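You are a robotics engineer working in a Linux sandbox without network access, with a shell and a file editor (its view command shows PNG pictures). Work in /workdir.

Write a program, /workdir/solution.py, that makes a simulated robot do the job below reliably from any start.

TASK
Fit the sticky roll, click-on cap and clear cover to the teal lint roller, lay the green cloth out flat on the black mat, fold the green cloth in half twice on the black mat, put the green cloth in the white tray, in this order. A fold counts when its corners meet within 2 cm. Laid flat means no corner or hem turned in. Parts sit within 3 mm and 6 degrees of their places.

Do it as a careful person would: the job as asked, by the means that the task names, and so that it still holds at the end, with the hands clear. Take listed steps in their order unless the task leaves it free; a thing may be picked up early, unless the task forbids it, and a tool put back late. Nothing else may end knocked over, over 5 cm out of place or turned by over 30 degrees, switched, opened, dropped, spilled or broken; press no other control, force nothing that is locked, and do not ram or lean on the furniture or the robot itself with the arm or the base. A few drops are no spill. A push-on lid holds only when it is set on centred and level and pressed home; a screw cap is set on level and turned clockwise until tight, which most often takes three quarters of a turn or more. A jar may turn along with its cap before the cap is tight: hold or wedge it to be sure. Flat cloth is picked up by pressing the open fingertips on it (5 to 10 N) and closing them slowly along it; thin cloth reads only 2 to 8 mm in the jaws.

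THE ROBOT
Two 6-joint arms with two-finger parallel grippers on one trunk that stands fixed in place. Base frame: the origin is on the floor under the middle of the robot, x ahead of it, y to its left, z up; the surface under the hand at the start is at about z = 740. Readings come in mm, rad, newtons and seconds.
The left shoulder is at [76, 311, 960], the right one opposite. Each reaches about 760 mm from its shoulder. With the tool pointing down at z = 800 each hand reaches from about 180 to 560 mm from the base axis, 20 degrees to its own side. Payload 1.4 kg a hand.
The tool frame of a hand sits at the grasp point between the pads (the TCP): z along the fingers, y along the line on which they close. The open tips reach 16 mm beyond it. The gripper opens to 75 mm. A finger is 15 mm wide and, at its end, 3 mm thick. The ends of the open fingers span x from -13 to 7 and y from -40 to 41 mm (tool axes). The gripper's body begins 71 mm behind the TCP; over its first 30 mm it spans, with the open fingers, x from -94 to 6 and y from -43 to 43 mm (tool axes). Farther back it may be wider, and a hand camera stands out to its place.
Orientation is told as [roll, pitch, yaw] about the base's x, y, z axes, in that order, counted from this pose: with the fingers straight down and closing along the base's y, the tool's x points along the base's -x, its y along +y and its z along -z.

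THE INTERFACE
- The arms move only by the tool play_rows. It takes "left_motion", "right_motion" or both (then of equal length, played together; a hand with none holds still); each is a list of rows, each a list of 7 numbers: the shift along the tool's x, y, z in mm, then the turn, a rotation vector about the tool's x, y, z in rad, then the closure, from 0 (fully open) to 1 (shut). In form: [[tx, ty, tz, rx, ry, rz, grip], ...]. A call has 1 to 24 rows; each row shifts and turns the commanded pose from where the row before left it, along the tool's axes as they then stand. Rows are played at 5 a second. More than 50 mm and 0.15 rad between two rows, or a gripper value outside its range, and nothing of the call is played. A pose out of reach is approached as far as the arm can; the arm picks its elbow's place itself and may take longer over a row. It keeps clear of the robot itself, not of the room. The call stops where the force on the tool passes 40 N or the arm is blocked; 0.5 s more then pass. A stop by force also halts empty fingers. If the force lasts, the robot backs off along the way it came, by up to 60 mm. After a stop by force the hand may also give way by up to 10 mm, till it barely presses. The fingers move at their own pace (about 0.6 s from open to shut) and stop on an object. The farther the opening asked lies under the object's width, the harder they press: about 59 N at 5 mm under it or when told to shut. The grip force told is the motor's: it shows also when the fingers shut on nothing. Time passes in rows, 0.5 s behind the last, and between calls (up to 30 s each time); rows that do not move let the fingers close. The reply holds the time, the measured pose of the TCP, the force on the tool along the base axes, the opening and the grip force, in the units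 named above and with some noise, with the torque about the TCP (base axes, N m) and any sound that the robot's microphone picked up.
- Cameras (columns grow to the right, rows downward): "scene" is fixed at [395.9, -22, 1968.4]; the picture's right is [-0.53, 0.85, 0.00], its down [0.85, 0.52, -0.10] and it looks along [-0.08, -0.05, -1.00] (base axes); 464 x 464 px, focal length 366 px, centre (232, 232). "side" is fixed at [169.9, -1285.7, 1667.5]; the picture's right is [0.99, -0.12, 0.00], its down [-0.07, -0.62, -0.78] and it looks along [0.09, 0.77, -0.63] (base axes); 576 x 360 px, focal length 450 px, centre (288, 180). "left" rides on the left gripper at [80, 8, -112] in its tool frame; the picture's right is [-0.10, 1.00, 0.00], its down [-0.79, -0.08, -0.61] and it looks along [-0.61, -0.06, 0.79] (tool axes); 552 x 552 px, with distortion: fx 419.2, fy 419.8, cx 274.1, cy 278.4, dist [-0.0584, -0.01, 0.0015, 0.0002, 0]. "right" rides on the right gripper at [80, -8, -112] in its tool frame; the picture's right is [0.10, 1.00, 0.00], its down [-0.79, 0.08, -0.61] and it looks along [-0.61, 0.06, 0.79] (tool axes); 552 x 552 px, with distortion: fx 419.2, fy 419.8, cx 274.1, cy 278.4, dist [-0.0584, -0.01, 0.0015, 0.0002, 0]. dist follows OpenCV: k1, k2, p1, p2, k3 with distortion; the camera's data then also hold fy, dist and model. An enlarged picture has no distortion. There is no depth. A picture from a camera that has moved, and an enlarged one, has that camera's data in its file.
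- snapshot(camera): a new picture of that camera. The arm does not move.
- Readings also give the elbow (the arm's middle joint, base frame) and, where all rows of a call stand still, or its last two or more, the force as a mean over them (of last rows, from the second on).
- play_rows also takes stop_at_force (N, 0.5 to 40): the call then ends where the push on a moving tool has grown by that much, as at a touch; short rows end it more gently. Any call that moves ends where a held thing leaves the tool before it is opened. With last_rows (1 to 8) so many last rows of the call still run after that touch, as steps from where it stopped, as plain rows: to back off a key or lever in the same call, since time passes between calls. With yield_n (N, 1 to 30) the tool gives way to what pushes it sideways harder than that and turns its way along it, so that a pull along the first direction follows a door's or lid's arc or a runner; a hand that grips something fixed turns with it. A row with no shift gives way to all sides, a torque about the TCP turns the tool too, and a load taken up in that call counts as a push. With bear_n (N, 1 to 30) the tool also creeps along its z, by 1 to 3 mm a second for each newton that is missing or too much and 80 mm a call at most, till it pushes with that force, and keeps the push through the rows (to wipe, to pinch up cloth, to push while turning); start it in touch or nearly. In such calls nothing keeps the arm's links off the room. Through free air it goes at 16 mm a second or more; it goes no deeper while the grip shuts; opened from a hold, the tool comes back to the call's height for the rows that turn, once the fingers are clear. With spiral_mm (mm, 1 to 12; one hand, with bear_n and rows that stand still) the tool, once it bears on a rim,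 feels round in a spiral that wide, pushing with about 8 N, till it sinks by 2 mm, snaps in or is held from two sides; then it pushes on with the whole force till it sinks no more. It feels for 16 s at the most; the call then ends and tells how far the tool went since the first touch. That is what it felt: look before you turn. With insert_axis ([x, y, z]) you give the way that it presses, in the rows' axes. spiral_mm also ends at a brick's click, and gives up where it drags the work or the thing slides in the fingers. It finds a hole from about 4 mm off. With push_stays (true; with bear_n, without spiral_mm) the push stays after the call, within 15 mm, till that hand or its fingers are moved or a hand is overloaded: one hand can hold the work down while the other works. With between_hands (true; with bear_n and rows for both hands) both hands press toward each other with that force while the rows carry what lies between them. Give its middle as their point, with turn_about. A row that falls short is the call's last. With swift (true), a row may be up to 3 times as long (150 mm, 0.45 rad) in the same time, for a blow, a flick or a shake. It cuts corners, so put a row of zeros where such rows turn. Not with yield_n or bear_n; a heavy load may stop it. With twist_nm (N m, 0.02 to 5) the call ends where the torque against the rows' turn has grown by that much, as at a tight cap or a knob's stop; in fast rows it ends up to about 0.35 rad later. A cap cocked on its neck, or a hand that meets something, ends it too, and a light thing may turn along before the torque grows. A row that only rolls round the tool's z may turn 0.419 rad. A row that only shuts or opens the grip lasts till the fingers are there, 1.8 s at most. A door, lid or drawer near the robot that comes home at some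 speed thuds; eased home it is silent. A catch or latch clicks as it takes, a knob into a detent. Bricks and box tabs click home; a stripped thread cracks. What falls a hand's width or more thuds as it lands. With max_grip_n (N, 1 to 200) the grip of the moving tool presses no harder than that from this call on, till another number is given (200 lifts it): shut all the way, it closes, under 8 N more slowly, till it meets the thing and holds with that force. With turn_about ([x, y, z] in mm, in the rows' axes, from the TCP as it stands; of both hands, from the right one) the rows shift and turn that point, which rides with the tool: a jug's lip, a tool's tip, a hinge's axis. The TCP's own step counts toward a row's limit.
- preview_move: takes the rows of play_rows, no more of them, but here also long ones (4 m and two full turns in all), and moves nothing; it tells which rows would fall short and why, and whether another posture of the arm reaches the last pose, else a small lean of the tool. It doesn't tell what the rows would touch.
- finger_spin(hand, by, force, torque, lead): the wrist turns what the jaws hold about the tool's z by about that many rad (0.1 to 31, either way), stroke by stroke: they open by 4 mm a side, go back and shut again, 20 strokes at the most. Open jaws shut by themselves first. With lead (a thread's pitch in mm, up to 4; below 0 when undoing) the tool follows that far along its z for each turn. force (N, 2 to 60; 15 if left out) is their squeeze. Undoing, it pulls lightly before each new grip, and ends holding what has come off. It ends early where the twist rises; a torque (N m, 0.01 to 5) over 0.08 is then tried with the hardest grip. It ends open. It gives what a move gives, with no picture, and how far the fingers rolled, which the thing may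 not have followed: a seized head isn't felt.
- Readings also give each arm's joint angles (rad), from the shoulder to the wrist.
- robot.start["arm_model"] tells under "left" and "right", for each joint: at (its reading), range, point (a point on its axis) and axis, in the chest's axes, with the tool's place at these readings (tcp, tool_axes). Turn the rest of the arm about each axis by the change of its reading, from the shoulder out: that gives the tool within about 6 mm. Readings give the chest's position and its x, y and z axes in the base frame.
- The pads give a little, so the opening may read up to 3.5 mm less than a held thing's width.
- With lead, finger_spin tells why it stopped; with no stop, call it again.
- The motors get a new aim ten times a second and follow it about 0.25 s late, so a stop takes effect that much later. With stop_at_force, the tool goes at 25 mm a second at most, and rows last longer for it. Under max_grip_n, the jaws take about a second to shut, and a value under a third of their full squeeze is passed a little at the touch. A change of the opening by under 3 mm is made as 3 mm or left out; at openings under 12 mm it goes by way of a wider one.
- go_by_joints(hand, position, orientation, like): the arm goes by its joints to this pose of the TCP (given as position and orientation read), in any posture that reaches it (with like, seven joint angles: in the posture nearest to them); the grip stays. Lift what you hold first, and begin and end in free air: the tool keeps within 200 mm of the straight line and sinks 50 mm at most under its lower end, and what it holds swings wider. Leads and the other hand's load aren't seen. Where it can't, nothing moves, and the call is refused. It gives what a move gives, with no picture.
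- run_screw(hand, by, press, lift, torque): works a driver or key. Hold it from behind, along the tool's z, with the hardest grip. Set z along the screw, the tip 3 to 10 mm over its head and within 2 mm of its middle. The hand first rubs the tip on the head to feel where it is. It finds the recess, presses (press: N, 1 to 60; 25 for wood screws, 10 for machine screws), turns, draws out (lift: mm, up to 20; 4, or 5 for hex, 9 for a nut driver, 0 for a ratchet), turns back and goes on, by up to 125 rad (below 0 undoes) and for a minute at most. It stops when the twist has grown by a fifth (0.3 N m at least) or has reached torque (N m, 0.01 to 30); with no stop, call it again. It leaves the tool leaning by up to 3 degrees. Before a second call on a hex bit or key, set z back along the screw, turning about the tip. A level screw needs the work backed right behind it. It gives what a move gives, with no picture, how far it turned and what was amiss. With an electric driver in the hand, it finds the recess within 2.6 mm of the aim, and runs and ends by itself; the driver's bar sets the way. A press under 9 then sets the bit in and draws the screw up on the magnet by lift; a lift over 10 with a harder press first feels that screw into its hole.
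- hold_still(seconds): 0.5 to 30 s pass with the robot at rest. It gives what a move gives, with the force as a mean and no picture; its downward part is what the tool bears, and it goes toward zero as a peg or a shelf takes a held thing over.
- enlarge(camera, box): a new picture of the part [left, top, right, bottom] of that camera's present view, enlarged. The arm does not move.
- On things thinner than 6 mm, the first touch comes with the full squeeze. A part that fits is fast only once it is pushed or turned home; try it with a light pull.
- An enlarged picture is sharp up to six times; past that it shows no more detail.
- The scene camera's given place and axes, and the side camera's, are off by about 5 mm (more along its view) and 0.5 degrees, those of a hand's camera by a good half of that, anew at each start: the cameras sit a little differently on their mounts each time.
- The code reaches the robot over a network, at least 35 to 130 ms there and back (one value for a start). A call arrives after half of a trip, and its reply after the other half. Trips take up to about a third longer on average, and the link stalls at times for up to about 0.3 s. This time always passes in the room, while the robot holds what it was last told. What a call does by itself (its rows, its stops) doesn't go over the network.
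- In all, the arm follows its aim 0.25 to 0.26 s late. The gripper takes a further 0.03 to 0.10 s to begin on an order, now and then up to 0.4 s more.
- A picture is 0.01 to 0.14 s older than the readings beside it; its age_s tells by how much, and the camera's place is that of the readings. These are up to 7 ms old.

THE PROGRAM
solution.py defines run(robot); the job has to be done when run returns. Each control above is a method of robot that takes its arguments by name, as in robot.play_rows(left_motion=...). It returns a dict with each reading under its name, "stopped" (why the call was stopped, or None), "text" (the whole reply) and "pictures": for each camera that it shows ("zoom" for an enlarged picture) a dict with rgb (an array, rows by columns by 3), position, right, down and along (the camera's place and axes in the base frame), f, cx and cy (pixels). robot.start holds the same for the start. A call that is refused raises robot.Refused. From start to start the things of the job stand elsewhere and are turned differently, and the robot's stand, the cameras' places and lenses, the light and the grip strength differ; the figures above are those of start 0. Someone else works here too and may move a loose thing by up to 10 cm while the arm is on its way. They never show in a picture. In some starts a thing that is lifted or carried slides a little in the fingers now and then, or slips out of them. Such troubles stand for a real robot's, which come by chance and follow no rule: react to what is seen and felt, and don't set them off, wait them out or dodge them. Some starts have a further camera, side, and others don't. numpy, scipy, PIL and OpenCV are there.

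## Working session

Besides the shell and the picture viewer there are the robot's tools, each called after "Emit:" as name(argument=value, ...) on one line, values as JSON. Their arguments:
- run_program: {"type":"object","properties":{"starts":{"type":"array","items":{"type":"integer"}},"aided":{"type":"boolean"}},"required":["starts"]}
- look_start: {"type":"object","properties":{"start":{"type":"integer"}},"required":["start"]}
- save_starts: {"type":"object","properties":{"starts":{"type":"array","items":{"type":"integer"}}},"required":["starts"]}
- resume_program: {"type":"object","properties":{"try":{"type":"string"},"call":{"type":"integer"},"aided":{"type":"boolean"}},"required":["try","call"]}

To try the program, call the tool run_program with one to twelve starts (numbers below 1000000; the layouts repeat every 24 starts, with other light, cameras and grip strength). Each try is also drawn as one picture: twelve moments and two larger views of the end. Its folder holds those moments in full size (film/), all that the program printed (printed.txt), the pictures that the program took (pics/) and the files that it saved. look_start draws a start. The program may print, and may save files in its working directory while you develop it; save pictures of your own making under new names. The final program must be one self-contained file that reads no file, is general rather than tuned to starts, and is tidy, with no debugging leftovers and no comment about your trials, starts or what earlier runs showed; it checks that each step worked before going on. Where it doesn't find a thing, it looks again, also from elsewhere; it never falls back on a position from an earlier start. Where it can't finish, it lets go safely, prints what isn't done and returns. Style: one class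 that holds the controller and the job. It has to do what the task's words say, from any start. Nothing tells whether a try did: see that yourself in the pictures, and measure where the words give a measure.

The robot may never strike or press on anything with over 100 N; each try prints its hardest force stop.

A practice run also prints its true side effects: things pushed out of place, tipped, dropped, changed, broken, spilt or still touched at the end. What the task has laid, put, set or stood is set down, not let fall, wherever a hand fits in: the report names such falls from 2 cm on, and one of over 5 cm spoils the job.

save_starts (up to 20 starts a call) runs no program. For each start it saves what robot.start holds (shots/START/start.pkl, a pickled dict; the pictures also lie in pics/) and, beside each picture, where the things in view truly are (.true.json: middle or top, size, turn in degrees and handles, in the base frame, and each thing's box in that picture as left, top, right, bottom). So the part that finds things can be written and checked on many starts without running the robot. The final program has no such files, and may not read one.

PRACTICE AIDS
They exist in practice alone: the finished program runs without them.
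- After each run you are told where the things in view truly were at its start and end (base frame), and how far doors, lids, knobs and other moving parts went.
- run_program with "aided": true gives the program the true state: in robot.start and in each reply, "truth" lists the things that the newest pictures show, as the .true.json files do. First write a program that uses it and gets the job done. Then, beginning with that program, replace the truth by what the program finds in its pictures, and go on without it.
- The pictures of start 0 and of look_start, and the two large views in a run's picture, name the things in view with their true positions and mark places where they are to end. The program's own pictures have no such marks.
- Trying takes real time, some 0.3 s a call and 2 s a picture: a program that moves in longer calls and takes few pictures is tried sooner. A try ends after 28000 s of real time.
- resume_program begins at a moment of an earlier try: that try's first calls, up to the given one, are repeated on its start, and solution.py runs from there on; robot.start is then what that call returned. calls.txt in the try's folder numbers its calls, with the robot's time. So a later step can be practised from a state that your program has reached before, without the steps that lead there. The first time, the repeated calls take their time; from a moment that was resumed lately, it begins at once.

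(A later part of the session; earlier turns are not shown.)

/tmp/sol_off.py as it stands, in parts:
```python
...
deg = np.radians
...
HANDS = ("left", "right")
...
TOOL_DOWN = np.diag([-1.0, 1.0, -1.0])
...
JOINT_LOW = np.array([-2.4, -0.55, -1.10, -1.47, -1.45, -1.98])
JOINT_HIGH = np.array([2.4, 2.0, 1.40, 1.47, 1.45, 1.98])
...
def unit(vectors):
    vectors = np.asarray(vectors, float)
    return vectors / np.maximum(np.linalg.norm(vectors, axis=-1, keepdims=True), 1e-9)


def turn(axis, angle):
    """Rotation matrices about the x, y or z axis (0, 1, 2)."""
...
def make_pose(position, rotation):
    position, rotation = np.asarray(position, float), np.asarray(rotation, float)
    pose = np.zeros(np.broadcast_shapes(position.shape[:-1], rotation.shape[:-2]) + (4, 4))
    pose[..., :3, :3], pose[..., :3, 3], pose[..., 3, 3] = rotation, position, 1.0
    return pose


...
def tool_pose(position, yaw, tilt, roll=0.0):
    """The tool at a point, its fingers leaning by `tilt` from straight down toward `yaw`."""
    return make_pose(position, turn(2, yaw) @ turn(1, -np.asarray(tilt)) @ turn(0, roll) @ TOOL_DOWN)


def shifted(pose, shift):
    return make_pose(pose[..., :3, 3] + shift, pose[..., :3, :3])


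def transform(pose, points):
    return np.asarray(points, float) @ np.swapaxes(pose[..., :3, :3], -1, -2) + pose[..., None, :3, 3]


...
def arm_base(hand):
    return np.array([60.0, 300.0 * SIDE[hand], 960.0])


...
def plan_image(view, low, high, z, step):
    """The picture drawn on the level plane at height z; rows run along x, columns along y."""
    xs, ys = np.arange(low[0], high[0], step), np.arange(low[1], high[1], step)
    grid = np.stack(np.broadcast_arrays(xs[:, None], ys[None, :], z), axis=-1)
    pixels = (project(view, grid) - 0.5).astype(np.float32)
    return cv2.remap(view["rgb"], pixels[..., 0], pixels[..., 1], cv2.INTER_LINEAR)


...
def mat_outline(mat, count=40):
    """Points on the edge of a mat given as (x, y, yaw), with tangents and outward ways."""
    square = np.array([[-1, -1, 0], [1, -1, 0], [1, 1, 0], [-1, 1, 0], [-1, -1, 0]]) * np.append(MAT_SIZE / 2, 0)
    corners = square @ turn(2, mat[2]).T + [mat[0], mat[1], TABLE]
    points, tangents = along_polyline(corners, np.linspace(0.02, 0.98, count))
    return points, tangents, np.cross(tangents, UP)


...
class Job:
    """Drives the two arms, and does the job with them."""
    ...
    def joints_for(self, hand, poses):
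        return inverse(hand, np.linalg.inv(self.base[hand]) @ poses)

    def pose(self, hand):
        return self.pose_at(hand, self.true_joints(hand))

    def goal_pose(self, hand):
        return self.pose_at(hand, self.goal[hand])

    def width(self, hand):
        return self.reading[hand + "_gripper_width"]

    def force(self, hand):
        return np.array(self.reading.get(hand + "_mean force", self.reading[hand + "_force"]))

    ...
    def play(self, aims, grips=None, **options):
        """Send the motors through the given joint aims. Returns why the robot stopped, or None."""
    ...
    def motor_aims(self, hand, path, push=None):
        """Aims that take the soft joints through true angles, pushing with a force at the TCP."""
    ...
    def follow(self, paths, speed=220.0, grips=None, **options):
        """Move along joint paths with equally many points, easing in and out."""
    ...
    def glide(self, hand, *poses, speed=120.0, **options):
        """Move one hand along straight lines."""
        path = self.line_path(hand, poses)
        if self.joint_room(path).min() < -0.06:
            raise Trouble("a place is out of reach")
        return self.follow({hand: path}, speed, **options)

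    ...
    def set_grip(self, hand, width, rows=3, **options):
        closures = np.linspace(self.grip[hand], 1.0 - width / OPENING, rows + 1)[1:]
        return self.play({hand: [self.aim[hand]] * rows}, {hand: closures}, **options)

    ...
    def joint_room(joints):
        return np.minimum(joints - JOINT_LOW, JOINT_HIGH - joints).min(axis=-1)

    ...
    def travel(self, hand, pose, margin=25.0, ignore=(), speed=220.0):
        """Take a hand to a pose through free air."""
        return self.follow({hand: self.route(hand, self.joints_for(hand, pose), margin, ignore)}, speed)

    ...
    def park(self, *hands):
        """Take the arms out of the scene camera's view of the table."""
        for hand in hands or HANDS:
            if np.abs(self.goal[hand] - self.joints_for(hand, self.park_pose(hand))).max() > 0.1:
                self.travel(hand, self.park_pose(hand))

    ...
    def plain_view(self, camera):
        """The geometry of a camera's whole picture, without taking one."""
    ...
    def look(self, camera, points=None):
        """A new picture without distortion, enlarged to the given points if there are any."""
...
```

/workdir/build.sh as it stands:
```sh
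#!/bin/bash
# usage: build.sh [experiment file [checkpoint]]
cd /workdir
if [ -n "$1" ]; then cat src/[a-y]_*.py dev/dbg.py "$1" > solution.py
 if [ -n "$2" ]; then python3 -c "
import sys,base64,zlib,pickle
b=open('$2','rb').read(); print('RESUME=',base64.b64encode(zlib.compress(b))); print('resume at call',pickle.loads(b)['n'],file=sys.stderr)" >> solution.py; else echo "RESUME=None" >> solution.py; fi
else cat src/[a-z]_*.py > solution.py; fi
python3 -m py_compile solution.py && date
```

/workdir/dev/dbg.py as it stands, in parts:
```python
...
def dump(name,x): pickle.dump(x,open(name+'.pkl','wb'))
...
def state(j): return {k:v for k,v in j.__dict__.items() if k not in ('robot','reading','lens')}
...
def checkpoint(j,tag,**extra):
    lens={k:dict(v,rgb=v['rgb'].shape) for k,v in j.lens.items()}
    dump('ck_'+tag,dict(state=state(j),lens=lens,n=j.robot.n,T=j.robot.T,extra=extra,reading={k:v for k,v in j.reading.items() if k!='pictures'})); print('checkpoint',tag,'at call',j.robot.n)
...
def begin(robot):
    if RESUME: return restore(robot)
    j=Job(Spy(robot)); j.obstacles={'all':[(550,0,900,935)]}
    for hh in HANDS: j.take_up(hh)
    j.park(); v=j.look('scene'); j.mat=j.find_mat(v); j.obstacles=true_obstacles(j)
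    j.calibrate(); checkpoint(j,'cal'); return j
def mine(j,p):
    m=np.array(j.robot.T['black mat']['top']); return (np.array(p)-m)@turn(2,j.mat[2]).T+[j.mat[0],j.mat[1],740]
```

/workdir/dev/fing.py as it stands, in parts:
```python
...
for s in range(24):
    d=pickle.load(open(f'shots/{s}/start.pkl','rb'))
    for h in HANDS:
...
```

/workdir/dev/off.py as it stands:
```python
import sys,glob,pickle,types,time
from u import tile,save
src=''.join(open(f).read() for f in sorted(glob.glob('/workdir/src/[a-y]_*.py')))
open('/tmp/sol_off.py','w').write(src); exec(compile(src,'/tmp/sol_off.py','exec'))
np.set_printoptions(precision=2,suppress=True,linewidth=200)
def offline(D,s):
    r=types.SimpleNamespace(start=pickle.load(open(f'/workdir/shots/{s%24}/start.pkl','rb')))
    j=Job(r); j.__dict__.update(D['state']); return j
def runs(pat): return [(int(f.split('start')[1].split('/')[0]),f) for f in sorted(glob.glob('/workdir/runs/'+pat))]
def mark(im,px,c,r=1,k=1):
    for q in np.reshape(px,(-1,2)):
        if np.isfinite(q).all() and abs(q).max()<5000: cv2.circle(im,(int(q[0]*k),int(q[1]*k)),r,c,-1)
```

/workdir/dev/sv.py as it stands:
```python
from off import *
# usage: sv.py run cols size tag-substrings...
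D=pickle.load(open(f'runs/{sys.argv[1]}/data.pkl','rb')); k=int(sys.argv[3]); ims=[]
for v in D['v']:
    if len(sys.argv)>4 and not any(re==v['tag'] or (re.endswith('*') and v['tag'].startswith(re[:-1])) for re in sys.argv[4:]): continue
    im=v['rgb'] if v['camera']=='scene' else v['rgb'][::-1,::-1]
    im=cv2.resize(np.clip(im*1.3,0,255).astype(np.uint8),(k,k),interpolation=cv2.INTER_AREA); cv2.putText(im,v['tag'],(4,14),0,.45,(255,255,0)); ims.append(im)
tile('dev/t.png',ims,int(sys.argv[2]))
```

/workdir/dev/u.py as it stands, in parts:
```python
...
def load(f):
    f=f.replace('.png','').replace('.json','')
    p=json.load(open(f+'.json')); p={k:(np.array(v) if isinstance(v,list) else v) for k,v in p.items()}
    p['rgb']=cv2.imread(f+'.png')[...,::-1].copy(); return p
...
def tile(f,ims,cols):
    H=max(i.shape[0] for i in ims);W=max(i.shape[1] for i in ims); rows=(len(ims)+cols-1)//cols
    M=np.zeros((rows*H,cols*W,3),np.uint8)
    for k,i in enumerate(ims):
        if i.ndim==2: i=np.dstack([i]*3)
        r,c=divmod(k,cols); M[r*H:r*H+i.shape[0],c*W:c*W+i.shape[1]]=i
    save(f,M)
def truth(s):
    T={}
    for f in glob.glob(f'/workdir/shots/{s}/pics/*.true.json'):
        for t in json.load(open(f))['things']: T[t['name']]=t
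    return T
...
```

View /workdir/dev/t.png

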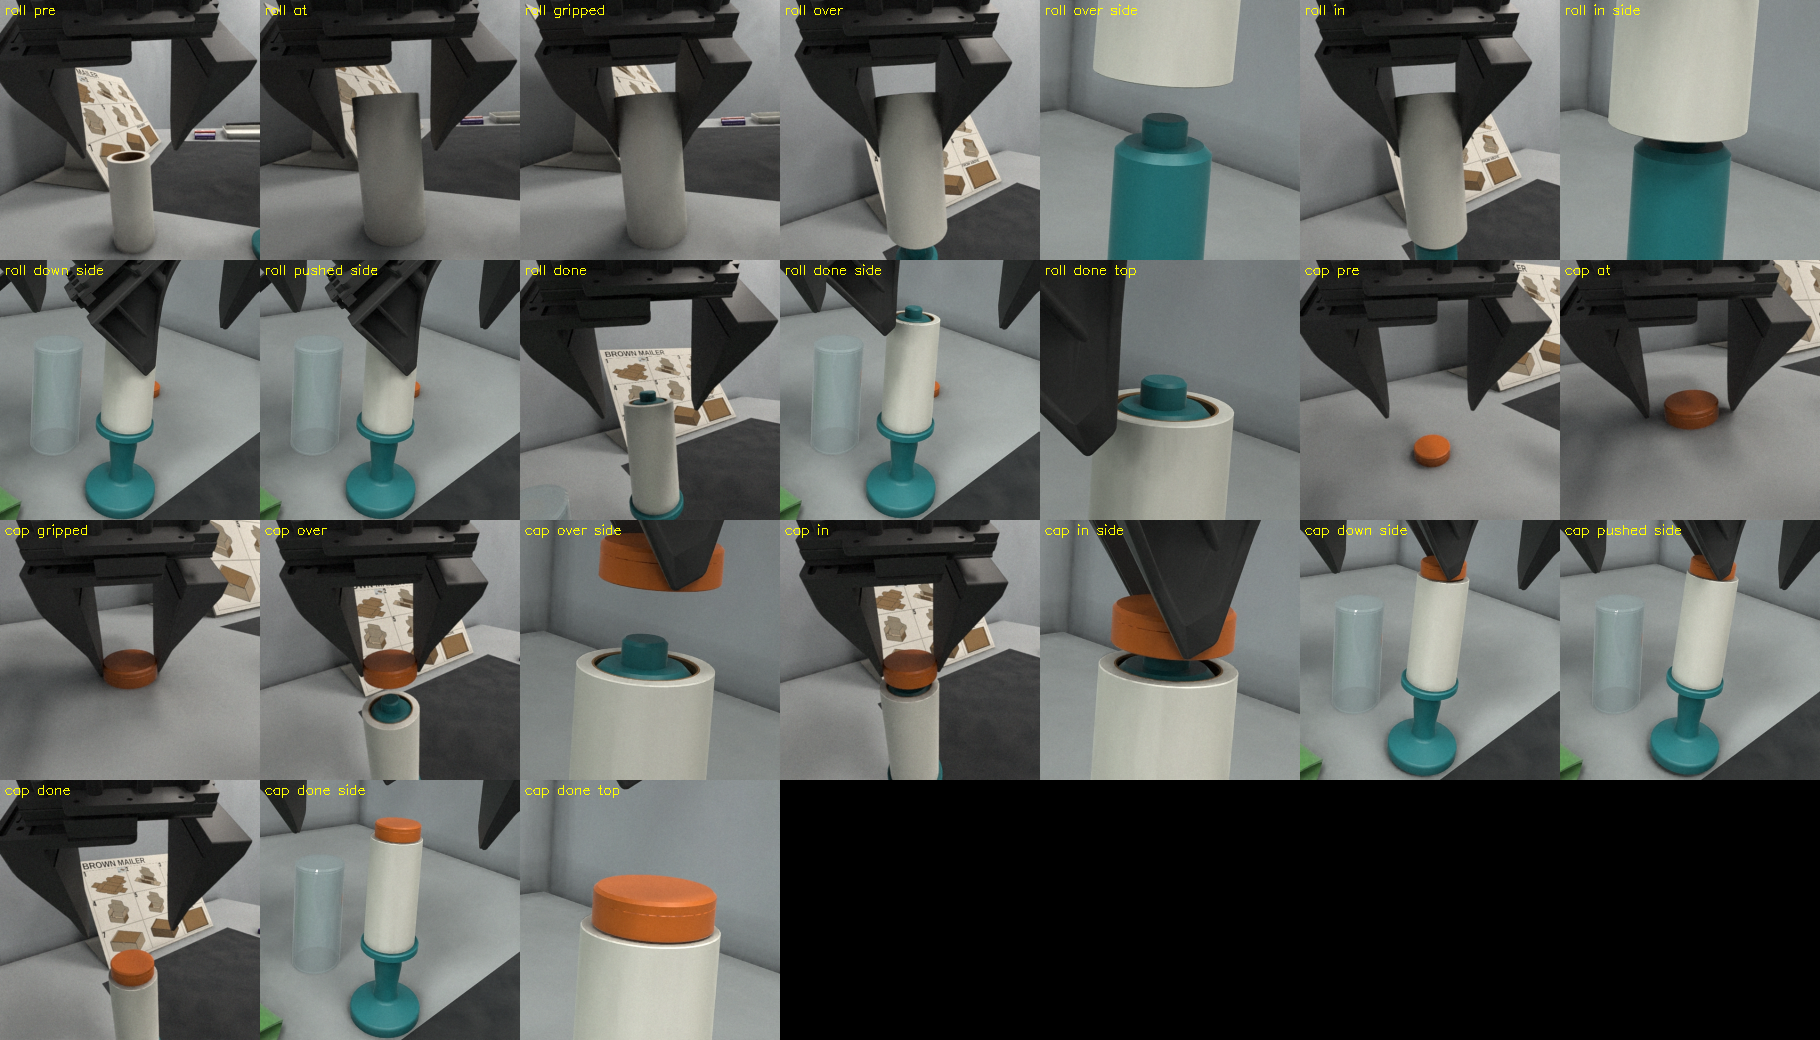

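```bash
cd /workdir && cat dev/exp_id.py | head -60; cat dev/id.py | head -40
```

```text
def run(robot):
    import pickle
    np.set_printoptions(precision=2,suppress=True,linewidth=170)
    chest=np.array(robot.start['chest position']); h='right'
    K=Kin(robot.start['arm_model'][h],chest)
    def pose(r): return np.array(r[h+'_position']),Rot.from_euler('xyz',r[h+'_orientation']).as_matrix()@DOWN
    def ori(yaw,tilt,roll=0): return rv([0,0,np.radians(yaw)])@rv([0,-np.radians(tilt),0])@rv([np.radians(roll),0,0])@DOWN
    S=dict(cmd=pose(robot.start),q=np.array(robot.start[h+'_joint angles'])); log=[]
    def play(poses,g=0,tag='',**k):
        rows=[];p0,R0=S['cmd']
        for p,R in poses:
            rows.append(list(R0.T@(p-p0))+list(Rot.from_matrix(R0.T@R).as_rotvec())+[g]); p0,R0=p,R
        for i in range(0,len(rows),24): r=robot.play_rows(**{h+'_motion':rows[i:i+24]},**k)
        S['cmd']=(p0,R0); S['q']=K.ik(*pose(r),S['q'])[0]; qc=K.ik(p0,R0,S['q'])[0]
        log.append(dict(tag=tag,qc=qc,q=S['q'],cmd=S['cmd'],pose=pose(r),r={k:v for k,v in r.items() if k!='truth'}))
        if r['stopped']: print(tag,r['stopped'])
        return r
    def go(p,R,step=30,**k):
        p0,R0=S['cmd']; p=np.array(p,float); w=Rot.from_matrix(R0.T@R).as_rotvec()
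        n=int(max(1,np.ceil(np.linalg.norm(p-p0)/step),np.ceil(np.linalg.norm(w)/0.12)))
        return play([(p0+(p-p0)*i/n,R0@rv(w*i/n)) for i in range(1,n+1)],**k)
    go([480,-150,950],ori(20,30))
    q0=K.ik(*S['cmd'],S['q'])[0]
    for a in list(np.arange(0,3.1,.25))+list(np.arange(2.75,-3.1,-.25))+list(np.arange(-2.75,.1,.25)):
        q=q0.copy(); q[K.J]+=np.radians(a)*np.array([1,1,1,1,1,1]); play([K.fk(q)],tag='stair')
    # slow vertical line
    for z in list(range(950,880,-5))+list(range(880,951,10)):
        go([480,-150,z],ori(20,30),step=2.5,tag='line')
    # pressing
    for tilt in [0,40]:
        go([480,-200,800],ori(10,tilt),g=1)
        for z in range(760,690,-5): r=go([480,-200,z],ori(10,tilt),step=5,g=1,tag='press%d'%tilt);
        go([480,-200,800],ori(10,tilt),g=1,step=10,tag='up')
        p,R=pose(log[-1]['r'])
        r=robot.go_by_joints(hand=h,position=list(p),orientation=list(Rot.from_matrix(R@DOWN.T).as_euler('xyz'))); print('gj',pose(r)[0]-p,r['time']-log[-1]['r']['time']); S['cmd']=(p,R)
    pickle.dump(dict(log=log,start=robot.start),open('log.pkl','wb'))
from u import *
from kin import *
L=pickle.load(open(sorted(glob.glob('runs/*'))[-1]+'/log.pkl','rb'))
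J=[0,1,3,4,5,6]
for e in L['log']:
    print(e['tag'],np.degrees(e['qc']-e['q'])[J],np.round(e['pose'][0]-e['cmd'][0],1),*([e['pose'][0],e['r']['right_force'],e['r']['right_moment']] if e['tag'].startswith('pr') else []))
```

```bash
cd /workdir && cat > dev/x.py <<'EOF'
from u import *
import pickle
L=pickle.load(open('runs/007_start3/log.pkl','rb'))
J=[0,1,3,4,5,6]; q0=None
for e in L['log']:
    if e['tag']=='stair':
        if q0 is None: q0=e['qc']
        print('%.2f'%np.degrees(e['qc']-q0)[0],np.degrees(e['q']-q0)[J],np.degrees(e['qc']-e['q'])[J])
EOF
python3 dev/x.py
```

```text
0.00 [ 0.02 -0.42 -0.29  0.23  0.38  0.26] [-0.02  0.42  0.29 -0.23 -0.38 -0.26]
0.25 [ 0.18 -0.52  0.31 -0.1   0.44  0.25] [ 0.07  0.76 -0.05  0.35 -0.19 -0.  ]
0.50 [ 0.27 -0.44  0.59 -0.06  0.43  0.23] [ 0.23  0.93 -0.08  0.56  0.08  0.26]
0.75 [ 0.41 -0.05  0.93  0.13  0.33  0.26] [ 0.34  0.79 -0.18  0.62  0.43  0.49]
1.00 [0.86 0.28 0.99 0.31 1.   0.75] [0.14 0.71 0.01 0.7  0.   0.25]
1.25 [0.9  0.49 1.02 0.6  0.9  0.79] [0.35 0.77 0.23 0.65 0.35 0.46]
1.50 [1.33 0.78 1.3  0.72 1.37 1.37] [0.18 0.73 0.19 0.78 0.13 0.13]
1.75 [1.48 0.97 1.54 1.21 1.26 1.31] [0.27 0.79 0.2  0.54 0.49 0.44]
2.00 [1.74 1.51 1.79 1.64 1.54 1.71] [0.26 0.49 0.22 0.37 0.47 0.28]
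2.25 [1.97 1.66 1.8  1.87 1.78 1.77] [0.28 0.59 0.44 0.38 0.47 0.47]
2.50 [2.23 1.66 2.38 1.89 2.2  2.11] [0.27 0.84 0.12 0.61 0.3  0.38]
2.75 [2.42 2.16 2.39 2.43 2.43 2.46] [0.33 0.58 0.36 0.33 0.33 0.28]
3.00 [2.77 2.21 2.9  2.45 2.6  2.54] [0.23 0.78 0.11 0.55 0.4  0.45]
2.75 [2.52 2.25 2.93 2.38 2.62 2.57] [ 0.23  0.5  -0.18  0.37  0.14  0.18]
2.50 [2.57 2.28 2.88 2.39 2.59 2.51] [-0.07  0.22 -0.39  0.11 -0.09 -0.01]
2.25 [2.47 2.31 2.52 2.45 2.59 2.63] [-0.22 -0.05 -0.27 -0.2  -0.34 -0.38]
2.00 [2.34 2.22 2.54 2.21 2.39 2.23] [-0.34 -0.22 -0.54 -0.2  -0.38 -0.24]
1.75 [1.99 2.3  2.28 1.98 2.2  2.17] [-0.24 -0.56 -0.52 -0.22 -0.44 -0.43]
1.50 [1.76 2.15 1.61 1.74 1.9  1.78] [-0.25 -0.66 -0.11 -0.24 -0.39 -0.29]
1.25 [1.45 2.15 1.55 1.51 1.55 1.76] [-0.2  -0.9  -0.31 -0.26 -0.3  -0.52]
1.00 [1.3  1.97 1.49 1.34 1.29 1.31] [-0.3  -0.97 -0.5  -0.34 -0.29 -0.31]
0.75 [1.01 1.51 1.23 1.15 1.07 1.04] [-0.26 -0.75 -0.49 -0.4  -0.32 -0.29]
0.50 [0.79 1.43 0.82 1.17 0.96 1.05] [-0.29 -0.92 -0.33 -0.67 -0.46 -0.56]
0.25 [0.64 1.3  0.46 0.85 0.74 0.81] [-0.39 -1.04 -0.22 -0.6  -0.49 -0.56]
0.00 [0.45 0.75 0.5  0.33 0.47 0.28] [-0.45 -0.74 -0.51 -0.33 -0.46 -0.28]
-0.25 [0.08 0.69 0.23 0.26 0.25 0.21] [-0.33 -0.93 -0.49 -0.51 -0.5  -0.47]
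-0.50 [-0.1   0.16  0.   -0.24  0.02 -0.19] [-0.4  -0.66 -0.51 -0.26 -0.52 -0.31]
-0.75 [-0.27  0.02 -0.23 -0.27 -0.08 -0.14] [-0.48 -0.76 -0.53 -0.48 -0.67 -0.62]
-1.00 [-0.69 -0.1  -0.64 -0.42 -0.64 -0.69] [-0.31 -0.89 -0.37 -0.57 -0.36 -0.32]
-1.25 [-0.98 -0.35 -0.83 -0.71 -0.99 -0.93] [-0.27 -0.89 -0.42 -0.54 -0.26 -0.32]
-1.50 [-1.32 -0.67 -0.91 -1.11 -1.27 -1.34] [-0.18 -0.83 -0.59 -0.39 -0.22 -0.16]
-1.75 [-1.47 -1.07 -1.07 -1.46 -1.33 -1.36] [-0.28 -0.68 -0.68 -0.29 -0.42 -0.39]
-2.00 [-1.89 -1.12 -1.59 -1.44 -1.81 -1.79] [-0.11 -0.87 -0.42 -0.55 -0.19 -0.21]
-2.25 [-2.11 -1.66 -1.58 -2.22 -2.17 -2.03] [-0.14 -0.58 -0.68 -0.03 -0.08 -0.22]
-2.50 [-2.27 -1.78 -1.63 -2.34 -2.13 -2.1 ] [-0.23 -0.71 -0.88 -0.16 -0.37 -0.41]
-2.75 [-2.5  -1.94 -1.72 -2.75 -2.56 -2.31] [-0.25 -0.8  -1.03  0.   -0.19 -0.44]
-3.00 [-2.63 -2.18 -2.22 -2.7  -2.51 -2.71] [-0.37 -0.81 -0.79 -0.3  -0.49 -0.3 ]
-2.75 [-2.58 -2.18 -2.2  -2.72 -2.48 -2.67] [-0.17 -0.59 -0.54 -0.02 -0.26 -0.08]
-2.50 [-2.55 -2.21 -2.16 -2.74 -2.46 -2.64] [ 0.05 -0.29 -0.34  0.23 -0.04  0.14]
-2.25 [-2.42 -2.21 -2.11 -2.66 -2.52 -2.73] [ 0.17 -0.03 -0.14  0.41  0.27  0.48]
-2.00 [-2.25 -2.23 -2.08 -2.24 -2.19 -2.34] [0.25 0.23 0.08 0.24 0.19 0.33]
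-1.75 [-1.92 -2.21 -1.89 -2.24 -1.89 -2.27] [0.18 0.46 0.14 0.49 0.15 0.51]
-1.50 [-1.67 -2.17 -1.65 -1.94 -1.66 -1.85] [0.17 0.67 0.15 0.45 0.17 0.34]
-1.25 [-1.53 -1.78 -1.51 -1.57 -1.65 -1.57] [0.28 0.52 0.26 0.32 0.4  0.31]
-1.00 [-1.3  -1.7  -1.29 -1.47 -1.44 -1.29] [0.3  0.71 0.28 0.47 0.44 0.29]
-0.75 [-0.98 -1.31 -1.19 -0.77 -1.06 -1.15] [0.23 0.55 0.45 0.02 0.31 0.4 ]
-0.50 [-0.8  -1.39 -0.83 -0.88 -1.03 -0.76] [0.3  0.89 0.32 0.38 0.53 0.25]
-0.25 [-0.52 -0.87 -0.73 -0.48 -0.72 -0.68] [0.27 0.62 0.47 0.23 0.47 0.43]
0.00 [-0.22 -0.84 -0.24 -0.43 -0.19 -0.48] [0.22 0.84 0.24 0.43 0.19 0.48]
```

```bash
cd /workdir && cat > dev/exp_cl1.py <<'EOF'
def tip_pose(p,yaw,tilt):
    P=tool_pose(p,yaw,tilt); return shifted(P,-P[:3,:3]@[1.5,0,16])
def pinch(j,h,xy,yaw,tilt,w=40,F=7,shot=None):
    P=tip_pose([xy[0],xy[1],742],yaw,tilt)
    j.set_grip(h,w,max_grip_n=200); j.travel(h,shifted(P,[0,0,70]),margin=15,ignore=('green cloth',)); j.glide(h,P,speed=60)
    j.play({h:j.motor_aims(h,np.array([j.goal[h]]*3),push=np.outer([.4,.8,1],[0,0,-F]))}); print('pressed',transform(j.pose(h),[[1.5,0,16]]),j.force(h))
    if shot: shot('pressed',h)
    j.set_grip(h,0,rows=10); print('closed',j.width(h),transform(j.pose(h),[[1.5,0,16]]),j.force(h))
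    if shot: shot('closed',h)
    j.glide(h,shifted(P,[0,0,40]),speed=60); print('lifted',j.width(h))
    if shot: shot('lifted',h)
def run(robot):
    j=begin(robot); h='left'; D=dict(state=state(j),v=[]); T=j.robot.T
    def shot(tag,cam,pts=None):
        if cam=='scene' and pts is None: pts=[[x,y,740] for x in (200,650) for y in (j.mat[1]-200,j.mat[1]+500)]
        v=j.look(cam,pts); v['tag']=tag; v['truth']=dict(T); D['v'].append(v); dump('data',D); print(tag,T['green cloth']['own_corners'],T['green cloth']['lies_open'])
    def side(tag):
        r=j.robot.enlarge(camera='side',box=[200,40,460,300]); D['v'].append(dict(camera='scene',rgb=r['pictures']['zoom']['rgb'],tag=tag))
    shot('start','scene'); C=mine(j,T['green cloth']['own_corners']); mid=mine(j,T['green cloth']['centre'])
    c=C[np.linalg.norm(C-mid,axis=1).argmax()]; p=c+unit(mid-c)*25
    pinch(j,h,p,0,deg(15),shot=shot)
    j.glide(h,tip_pose([330,260,900],0,deg(20)),tip_pose([330,200,1130],deg(-15),deg(60)),speed=150); side('hang'); shot('hang','scene')
    j.glide(h,tip_pose([330,-100,1130],deg(-50),deg(60)),speed=150); side('hang2'); shot('hang2','scene')
    j.glide(h,tip_pose([400,-250,1100],deg(-55),deg(60)),tip_pose([380,-180,950],deg(-55),deg(40)),tip_pose([300,30,760],deg(-45),deg(20)),speed=150); side('laid'); shot('laid',h)
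    j.set_grip(h,30); j.glide(h,shifted(j.goal_pose(h),[0,0,80])); j.park(h); shot('laid','scene'); side('end'); shot('z','scene',mine(j,T['green cloth']['own_corners']))
    checkpoint(j,'laid')
EOF
./build.sh dev/exp_cl1.py runs/011_start0/ck_cal.pkl
```

```text
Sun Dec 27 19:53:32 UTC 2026resume at call 57
```

Emit:
resume_program(try="011_start0", call=57, aided=true)

```text
start 0: the program crashed; ended at 114 s after 16 calls; force stops 0; side effects: green cloth is still touched; picture: runs/012_start0/film.png
truly, at the start (base frame, mm): teal lint roller middle [488.0, 79.0, 832.0], turned -100.0 degrees; sticky roll middle [644.0, 99.0, 790.0], turned -118.0 degrees; clear cover middle [478.0, 184.0, 800.0], turned -87.0 degrees; click-on cap middle [652.0, 204.0, 746.0], turned 73.0 degrees; green cloth middle [329.0, 167.0, 762.0], its own corners [[237.0, 199.0, 747.0], [329.0, 122.0, 741.0], [275.0, 91.0, 776.0], [427.0, 289.0, 746.0]], 23% lying open; black mat top [475.0, -205.0, 740.0], turned -90.0 degrees; cloth tray top [385.0, -585.0, 744.0], turned -90.0 degrees
truly, at the end (base frame, mm): teal lint roller middle [488.0, 79.0, 832.0], turned -100.0 degrees; sticky roll middle [644.0, 99.0, 790.0], turned -118.0 degrees; clear cover middle [478.0, 184.0, 800.0], turned -87.0 degrees; click-on cap middle [652.0, 204.0, 746.0], turned 73.0 degrees; green cloth middle [332.0, -93.0, 918.0], its own corners [[338.0, -38.0, 869.0], [324.0, -80.0, 743.0], [376.0, -131.0, 850.0], [355.0, -103.0, 1125.0]], 14% lying open; black mat top [475.0, -205.0, 740.0], turned -90.0 degrees; cloth tray top [385.0, -585.0, 744.0], turned -90.0 degrees; white tray middle [385.0, -585.0, 752.0], turned -90.0 degrees
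start [[237.0, 199.0, 747.0], [329.0, 122.0, 741.0], [275.0, 91.0, 776.0], [427.0, 289.0, 746.0]] 0.23
pressed [[407.6 266.6 739.9]] [-0.8 -0.5 10.6]
pressed [[237.0, 199.0, 747.0], [329.0, 122.0, 741.0], [274.0, 93.0, 775.0], [427.0, 289.0, 742.0]] 0.24
closed 3.0 [[409.1 266.2 740.1]] [-1.3 -0.  10.6]
closed [[238.0, 200.0, 752.0], [330.0, 123.0, 741.0], [278.0, 102.0, 780.0], [426.0, 281.0, 742.0]] 0.23
lifted 2.7
lifted [[238.0, 200.0, 752.0], [330.0, 123.0, 741.0], [279.0, 101.0, 780.0], [420.0, 279.0, 773.0]] 0.22
hang [[301.0, 255.0, 874.0], [295.0, 193.0, 742.0], [372.0, 235.0, 854.0], [348.0, 207.0, 1130.0]] 0.16
hang2 [[341.0, -40.0, 868.0], [324.0, -80.0, 743.0], [376.0, -135.0, 851.0], [355.0, -103.0, 1125.0]] 0.14
Traceback (most recent call last):
  File "solution.py", line 785, in run
    j.glide(h,tip_pose([400,-250,1100],deg(-55),deg(60)),tip_pose([380,-180,950],deg(-55),deg(40)),tip_pose([300,30,760],deg(-45),deg(20)),speed=150); side('laid'); shot('laid',h)
    ~~~~~~~^^^^^^^^^^^^^^^^^^^^^^^^^^^^^^^^^^^^^^^^^^^^^^^^^^^^^^^^^^^^^^^^^^^^^^^^^^^^^^^^^^^^^^^^^^^^^^^^^^^^^^^^^^^^^^^^^^^^^^^^^^^^^^^^^^^^^^^^^^
  File "solution.py", line 465, in glide
    raise Trouble("a place is out of reach")
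<run_path>.Trouble: a place is out of reach
```

```bash
cd /workdir && python3 dev/sv.py 012_start0 4 420
```

```text
(no output)
```

View /workdir/dev/t.png

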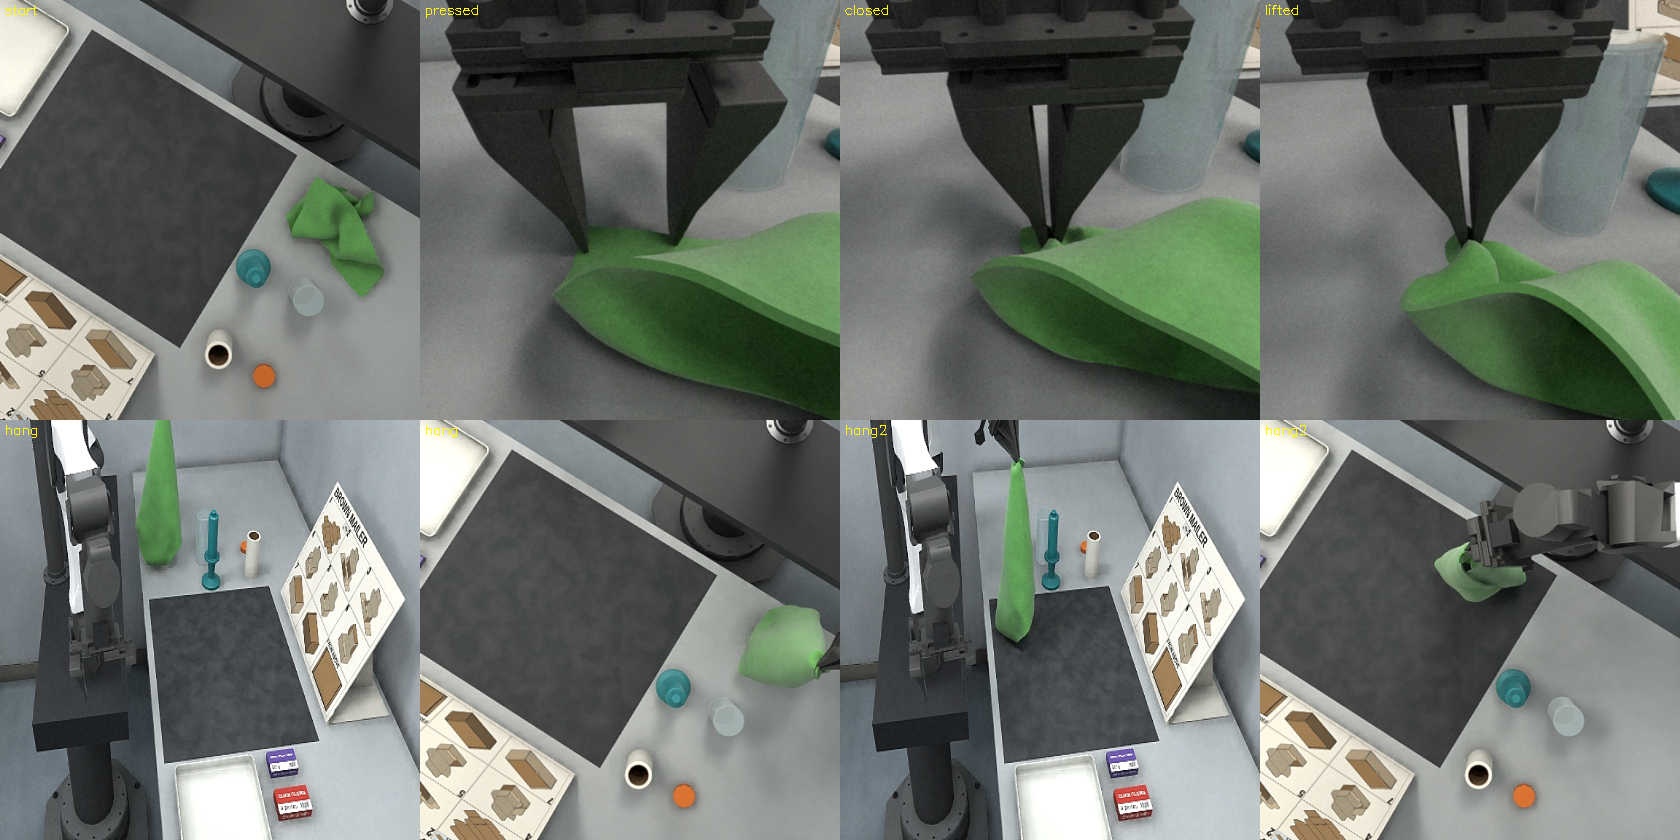

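```bash
cd /workdir && cat > dev/clkit.py <<'EOF'
TIPP=np.array([1.5,0,16])
def tip_pose(p,yaw,tilt):
    P=tool_pose(p,yaw,tilt); return shifted(P,-P[...,:3,:3]@TIPP)
def tip(j,h): return transform(j.pose(h),[TIPP])[0]
def radial(h,p): b=np.array(p[:2])-arm_base(h)[:2]; return np.arctan2(b[1],b[0])
def best_joints(j,h,p,yaw=None,want=10):
    """reach the point with yaw as near as possible"""
    r=radial(h,p); yaw=r if yaw is None else yaw
    Y,Tl,Ro=[a.ravel() for a in np.meshgrid(np.linspace(0,1,6),deg(np.arange(0,86,2.5)),[0])]
    # lean radially, spin about the tool axis
    R=turn(2,r)@turn(1,-Tl)@turn(2,(yaw-r)*(1-Y))@TOOL_DOWN; P=make_pose(np.array(p)-R@TIPP,R); q=j.joints_for(h,P); room=j.joint_room(q)
    cost=np.abs(Tl-deg(want))+Y*2+20*np.maximum(0.1-room,0); return q[cost.argmin()]
def sweep(j,paths,yaws={},speed=150,n=8,**k):
    Q={}
    for h,pts in paths.items():
        pts=np.vstack([transform(j.goal_pose(h),[TIPP]),pts]); dense=np.vstack([np.linspace(a,b,n+1)[1:] for a,b in zip(pts,pts[1:])])
        y=yaws.get(h); Y=[None]*len(dense) if y is None else np.linspace(y[0],y[1],len(dense))
        q=np.array([best_joints(j,h,p,yy) for p,yy in zip(dense,Y)])
        if j.joint_room(q).min()<0: print('sweep out of reach',h,dense[j.joint_room(q).argmin()],j.joint_room(q).min())
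        Q[h]=np.clip(q,JOINT_LOW,JOINT_HIGH)
    return j.follow(Q,speed,**k)
def pinch(j,h,xy,yaw,w=40,F=7,z=742):
    r=radial(h,xy)
    for t in range(10,50,5):
        P=tip_pose([xy[0],xy[1],z],yaw,deg(t))
        if j.joint_room(j.joints_for(h,P))>0.08: break
    else: print('pinch unreachable',h,xy)
    j.set_grip(h,w,max_grip_n=200); j.travel(h,shifted(P,[0,0,70]),margin=15,ignore=('green cloth',)); j.glide(h,P,speed=60)
    j.play({h:j.motor_aims(h,np.array([j.goal[h]]*3),push=np.outer([.4,.8,1],[0,0,-F]))})
    j.set_grip(h,0,rows=10); print('closed',h,t,j.width(h),tip(j,h),j.force(h))
    j.glide(h,shifted(P,[0,0,15]),speed=60)
def release(j,hands,w=25):
    for h in hands: j.set_grip(h,w)
    for h in hands: j.glide(h,shifted(j.goal_pose(h),[0,0,70]))
    j.park(*hands)
def shooter(j,D):
    T=j.robot.T
    def shot(tag,cam='scene',pts=None):
        if cam=='side':
            r=j.robot.enlarge(camera='side',box=[180,20,460,300]); D['v'].append(dict(camera='scene',rgb=r['pictures']['zoom']['rgb'],tag=tag)); return
        if cam=='scene' and pts is None: pts=mat_outline(j.mat)[0]
        v=j.look(cam,pts); v['tag']=tag; v['truth']=dict(T); D['v'].append(v); dump('data',D); print(tag,np.array(T['green cloth']['own_corners']).astype(int).tolist(),T['green cloth']['lies_open'])
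        return v
    return shot
def corners(j): return mine(j,j.robot.T['green cloth']['own_corners'])
EOF
cat dev/clkit.py - > dev/exp_cl2.py <<'EOF'
def run(robot):
    j=begin(robot); h='left'; D=dict(state=state(j),v=[]); T=j.robot.T; shot=shooter(j,D); del j.obstacles['green cloth']
    C=corners(j); mid=mine(j,T['green cloth']['centre']); k=np.linalg.norm(C-mid,axis=1).argmax(); p=C[k]+unit(mid-C[k])*25
    pinch(j,h,p,0); x,y=j.mat[:2]
    for rep in range(3):
        p=tip(j,h)
        sweep(j,{h:[[330,p[1],900],[320,p[1],1140],[330,y+20,1140]]},speed=200); shot('hang','side')
        sweep(j,{h:[[335,y+50,1060],[350,y+300,760],[350,y+230,750]][:2]},speed=150)
        sweep(j,{h:[[350,y+300,746]]}); release(j,[h]); shot('laid'); checkpoint(j,'laid%d'%rep)
        C=corners(j); mid=C.mean(0); p=C[k]+unit(mid-C[k])*25
        if rep<2: pinch(j,h,p,deg([-60,20][rep]))
    # two hands
    nb=[i for i in ((k+1)%4,(k+3)%4)]; b=max(nb,key=lambda i:-C[i][0])
    pinch(j,'left',C[k]+unit(mid-C[k])*22,radial('left',C[k])); pinch(j,'right',C[b]+unit(mid-C[b])*22,radial('right',C[b]))
    s=125
    sweep(j,{'left':[[330,y+s+60,900],[350,y+s+60,1080],[470,y+s+60,1050]],'right':[[330,y-s+60,900],[350,y-s+60,1080],[470,y-s+60,1050]]},speed=200); shot('two','side'); shot('two'); print(j.force('left'),j.force('right'))
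    sweep(j,{'left':[[460,y+s+60,1000],[290,y+s+60,770],[275,y+s+60,746]],'right':[[460,y-s+60,1000],[290,y-s+60,770],[275,y-s+60,746]]},speed=150); shot('down','side')
    release(j,HANDS); shot('spread'); checkpoint(j,'spread')
EOF
./build.sh dev/exp_cl2.py runs/011_start0/ck_cal.pkl
```

```text
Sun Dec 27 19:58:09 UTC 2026resume at call 57
```

Emit:
resume_program(try="011_start0", call=57, aided=true)

```text
start 0: the program ran to its end; ended at 277 s after 73 calls; force stops 0; side effects: none; picture: runs/013_start0/film.png
truly, at the start (base frame, mm): teal lint roller middle [488.0, 79.0, 832.0], turned -100.0 degrees; sticky roll middle [644.0, 99.0, 790.0], turned -118.0 degrees; clear cover middle [478.0, 184.0, 800.0], turned -87.0 degrees; click-on cap middle [652.0, 204.0, 746.0], turned 73.0 degrees; green cloth middle [329.0, 167.0, 762.0], its own corners [[237.0, 199.0, 747.0], [329.0, 122.0, 741.0], [275.0, 91.0, 776.0], [427.0, 289.0, 746.0]], 23% lying open; black mat top [475.0, -205.0, 740.0], turned -90.0 degrees; cloth tray top [385.0, -585.0, 744.0], turned -90.0 degrees
truly, at the end (base frame, mm): teal lint roller middle [488.0, 79.0, 832.0], turned -100.0 degrees; sticky roll middle [644.0, 99.0, 790.0], turned -118.0 degrees; clear cover middle [478.0, 184.0, 800.0], turned -87.0 degrees; click-on cap middle [652.0, 204.0, 746.0], turned 73.0 degrees; green cloth middle [426.0, -38.0, 755.0], its own corners [[498.0, 41.0, 742.0], [400.0, -149.0, 742.0], [516.0, -12.0, 742.0], [254.0, -35.0, 760.0]], 37% lying open; black mat top [475.0, -205.0, 740.0], turned -90.0 degrees; cloth tray top [385.0, -585.0, 744.0], turned -90.0 degrees; white tray middle [385.0, -585.0, 752.0], turned -90.0 degrees
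closed left 10 3.4 [408.1 265.9 740.6] [-0.3 -0.1 10. ]
laid [[366, -71, 742], [309, -143, 742], [370, -129, 761], [342, 127, 756]] 0.39
checkpoint laid0 at call 72
closed left 10 8.7 [327.5  97.3 741. ] [-0.1 -0.5 12.2]
laid [[409, -19, 742], [338, -228, 742], [376, -81, 742], [337, 131, 742]] 0.6
checkpoint laid1 at call 86
closed left 10 3.0 [338.3 103.3 740.3] [-0.2  0.1  9.8]
laid [[362, -42, 742], [356, -221, 742], [383, -62, 745], [341, 128, 743]] 0.58
checkpoint laid2 at call 101
closed left 10 3.4 [334.4 100.9 740.1] [-0.5 -0.1  8.6]
  #110 play_rows t=243.9: right hand out of reach, approached as far as the arm can: row 4 (row 4: the arm would meet the other arm; short by 10.0 mm and 0.0 rad)
  #111 go_by_joints REFUSED it found no way there; nothing moved
  #112 play_rows t=244.8: right hand out of reach, approached as far as the arm can: row 1 (row 1: the arm would meet the other arm; short by 8.0 mm and 0.017 rad)
  #113 go_by_joints REFUSED it found no way there; nothing moved
closed right 10 0.0 [349.  -64.3 781.4] [-0.2 -0.1  0.4]
  #115 play_rows t=249.4: right hand out of reach, approached as far as the arm can: row 1 (row 1: the arm would meet the other arm; short by 11.0 mm and 0.017 rad)
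two [[468, 19, 813], [400, -148, 742], [518, -16, 762], [464, -12, 1038]] 0.23
[ 3.3 -2.8  1.8] [-3.1  0.3 -2.9]
  #120 play_rows t=258.4: right hand out of reach, approached as far as the arm can: row 15 (row 15: the arm would meet the robot's body; short by 8.0 mm and 0.0 rad)
spread [[498, 41, 742], [400, -149, 742], [516, -12, 742], [254, -35, 760]] 0.37
checkpoint spread at call 130
```

```bash
cd /workdir; python3 dev/sv.py 013_start0 5 350
```

```text
(no output)
```

View /workdir/dev/t.png

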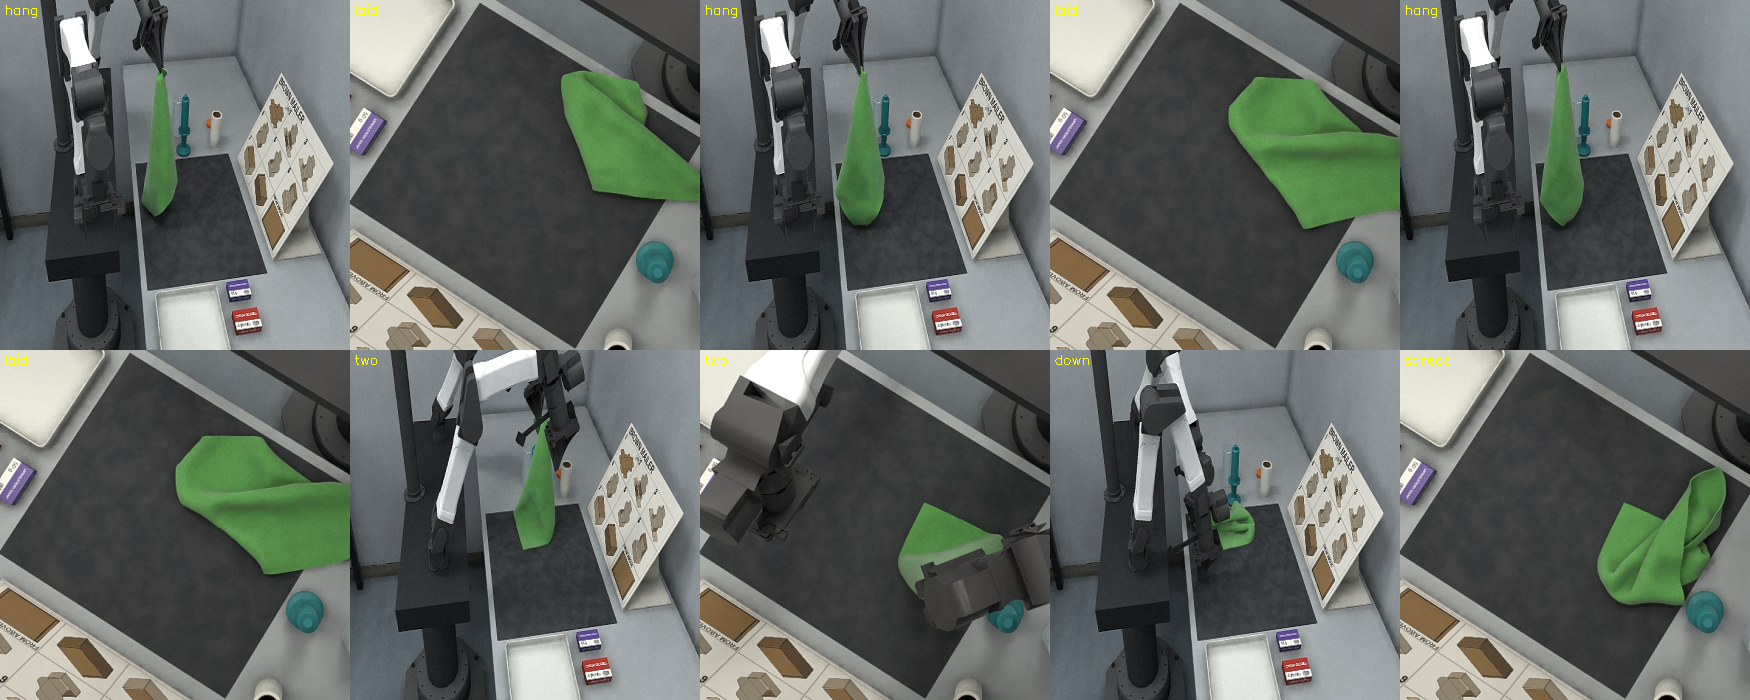

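```bash
cd /workdir && cat > dev/x.py <<'EOF'
from off import *
from u import truth
ims=[]
for s in range(24):
    st=pickle.load(open(f'shots/{s}/start.pkl','rb')); j=Job(types.SimpleNamespace(start=st)); v=j.plain_view('scene'); m=np.array(truth(s)['black mat']['top'])
    im=plan_image(v,m[:2]+[-400,-650],m[:2]+[600,1050],740,6.)
    for y in range(-600,1050,200): cv2.line(im,(int((y+650)/6),0),(int((y+650)/6),8),(255,0,0),1)
    for x in range(-400,600,200): cv2.line(im,(0,int((x+400)/6)),(8,int((x+400)/6)),(255,0,0),1)
    cv2.putText(im,f'{s} {m[:2]}',(20,160),0,.4,(255,255,0)); ims.append(im)
tile('dev/t.png',ims,6)
EOF
python3 dev/x.py
```

```text
(no output)
```

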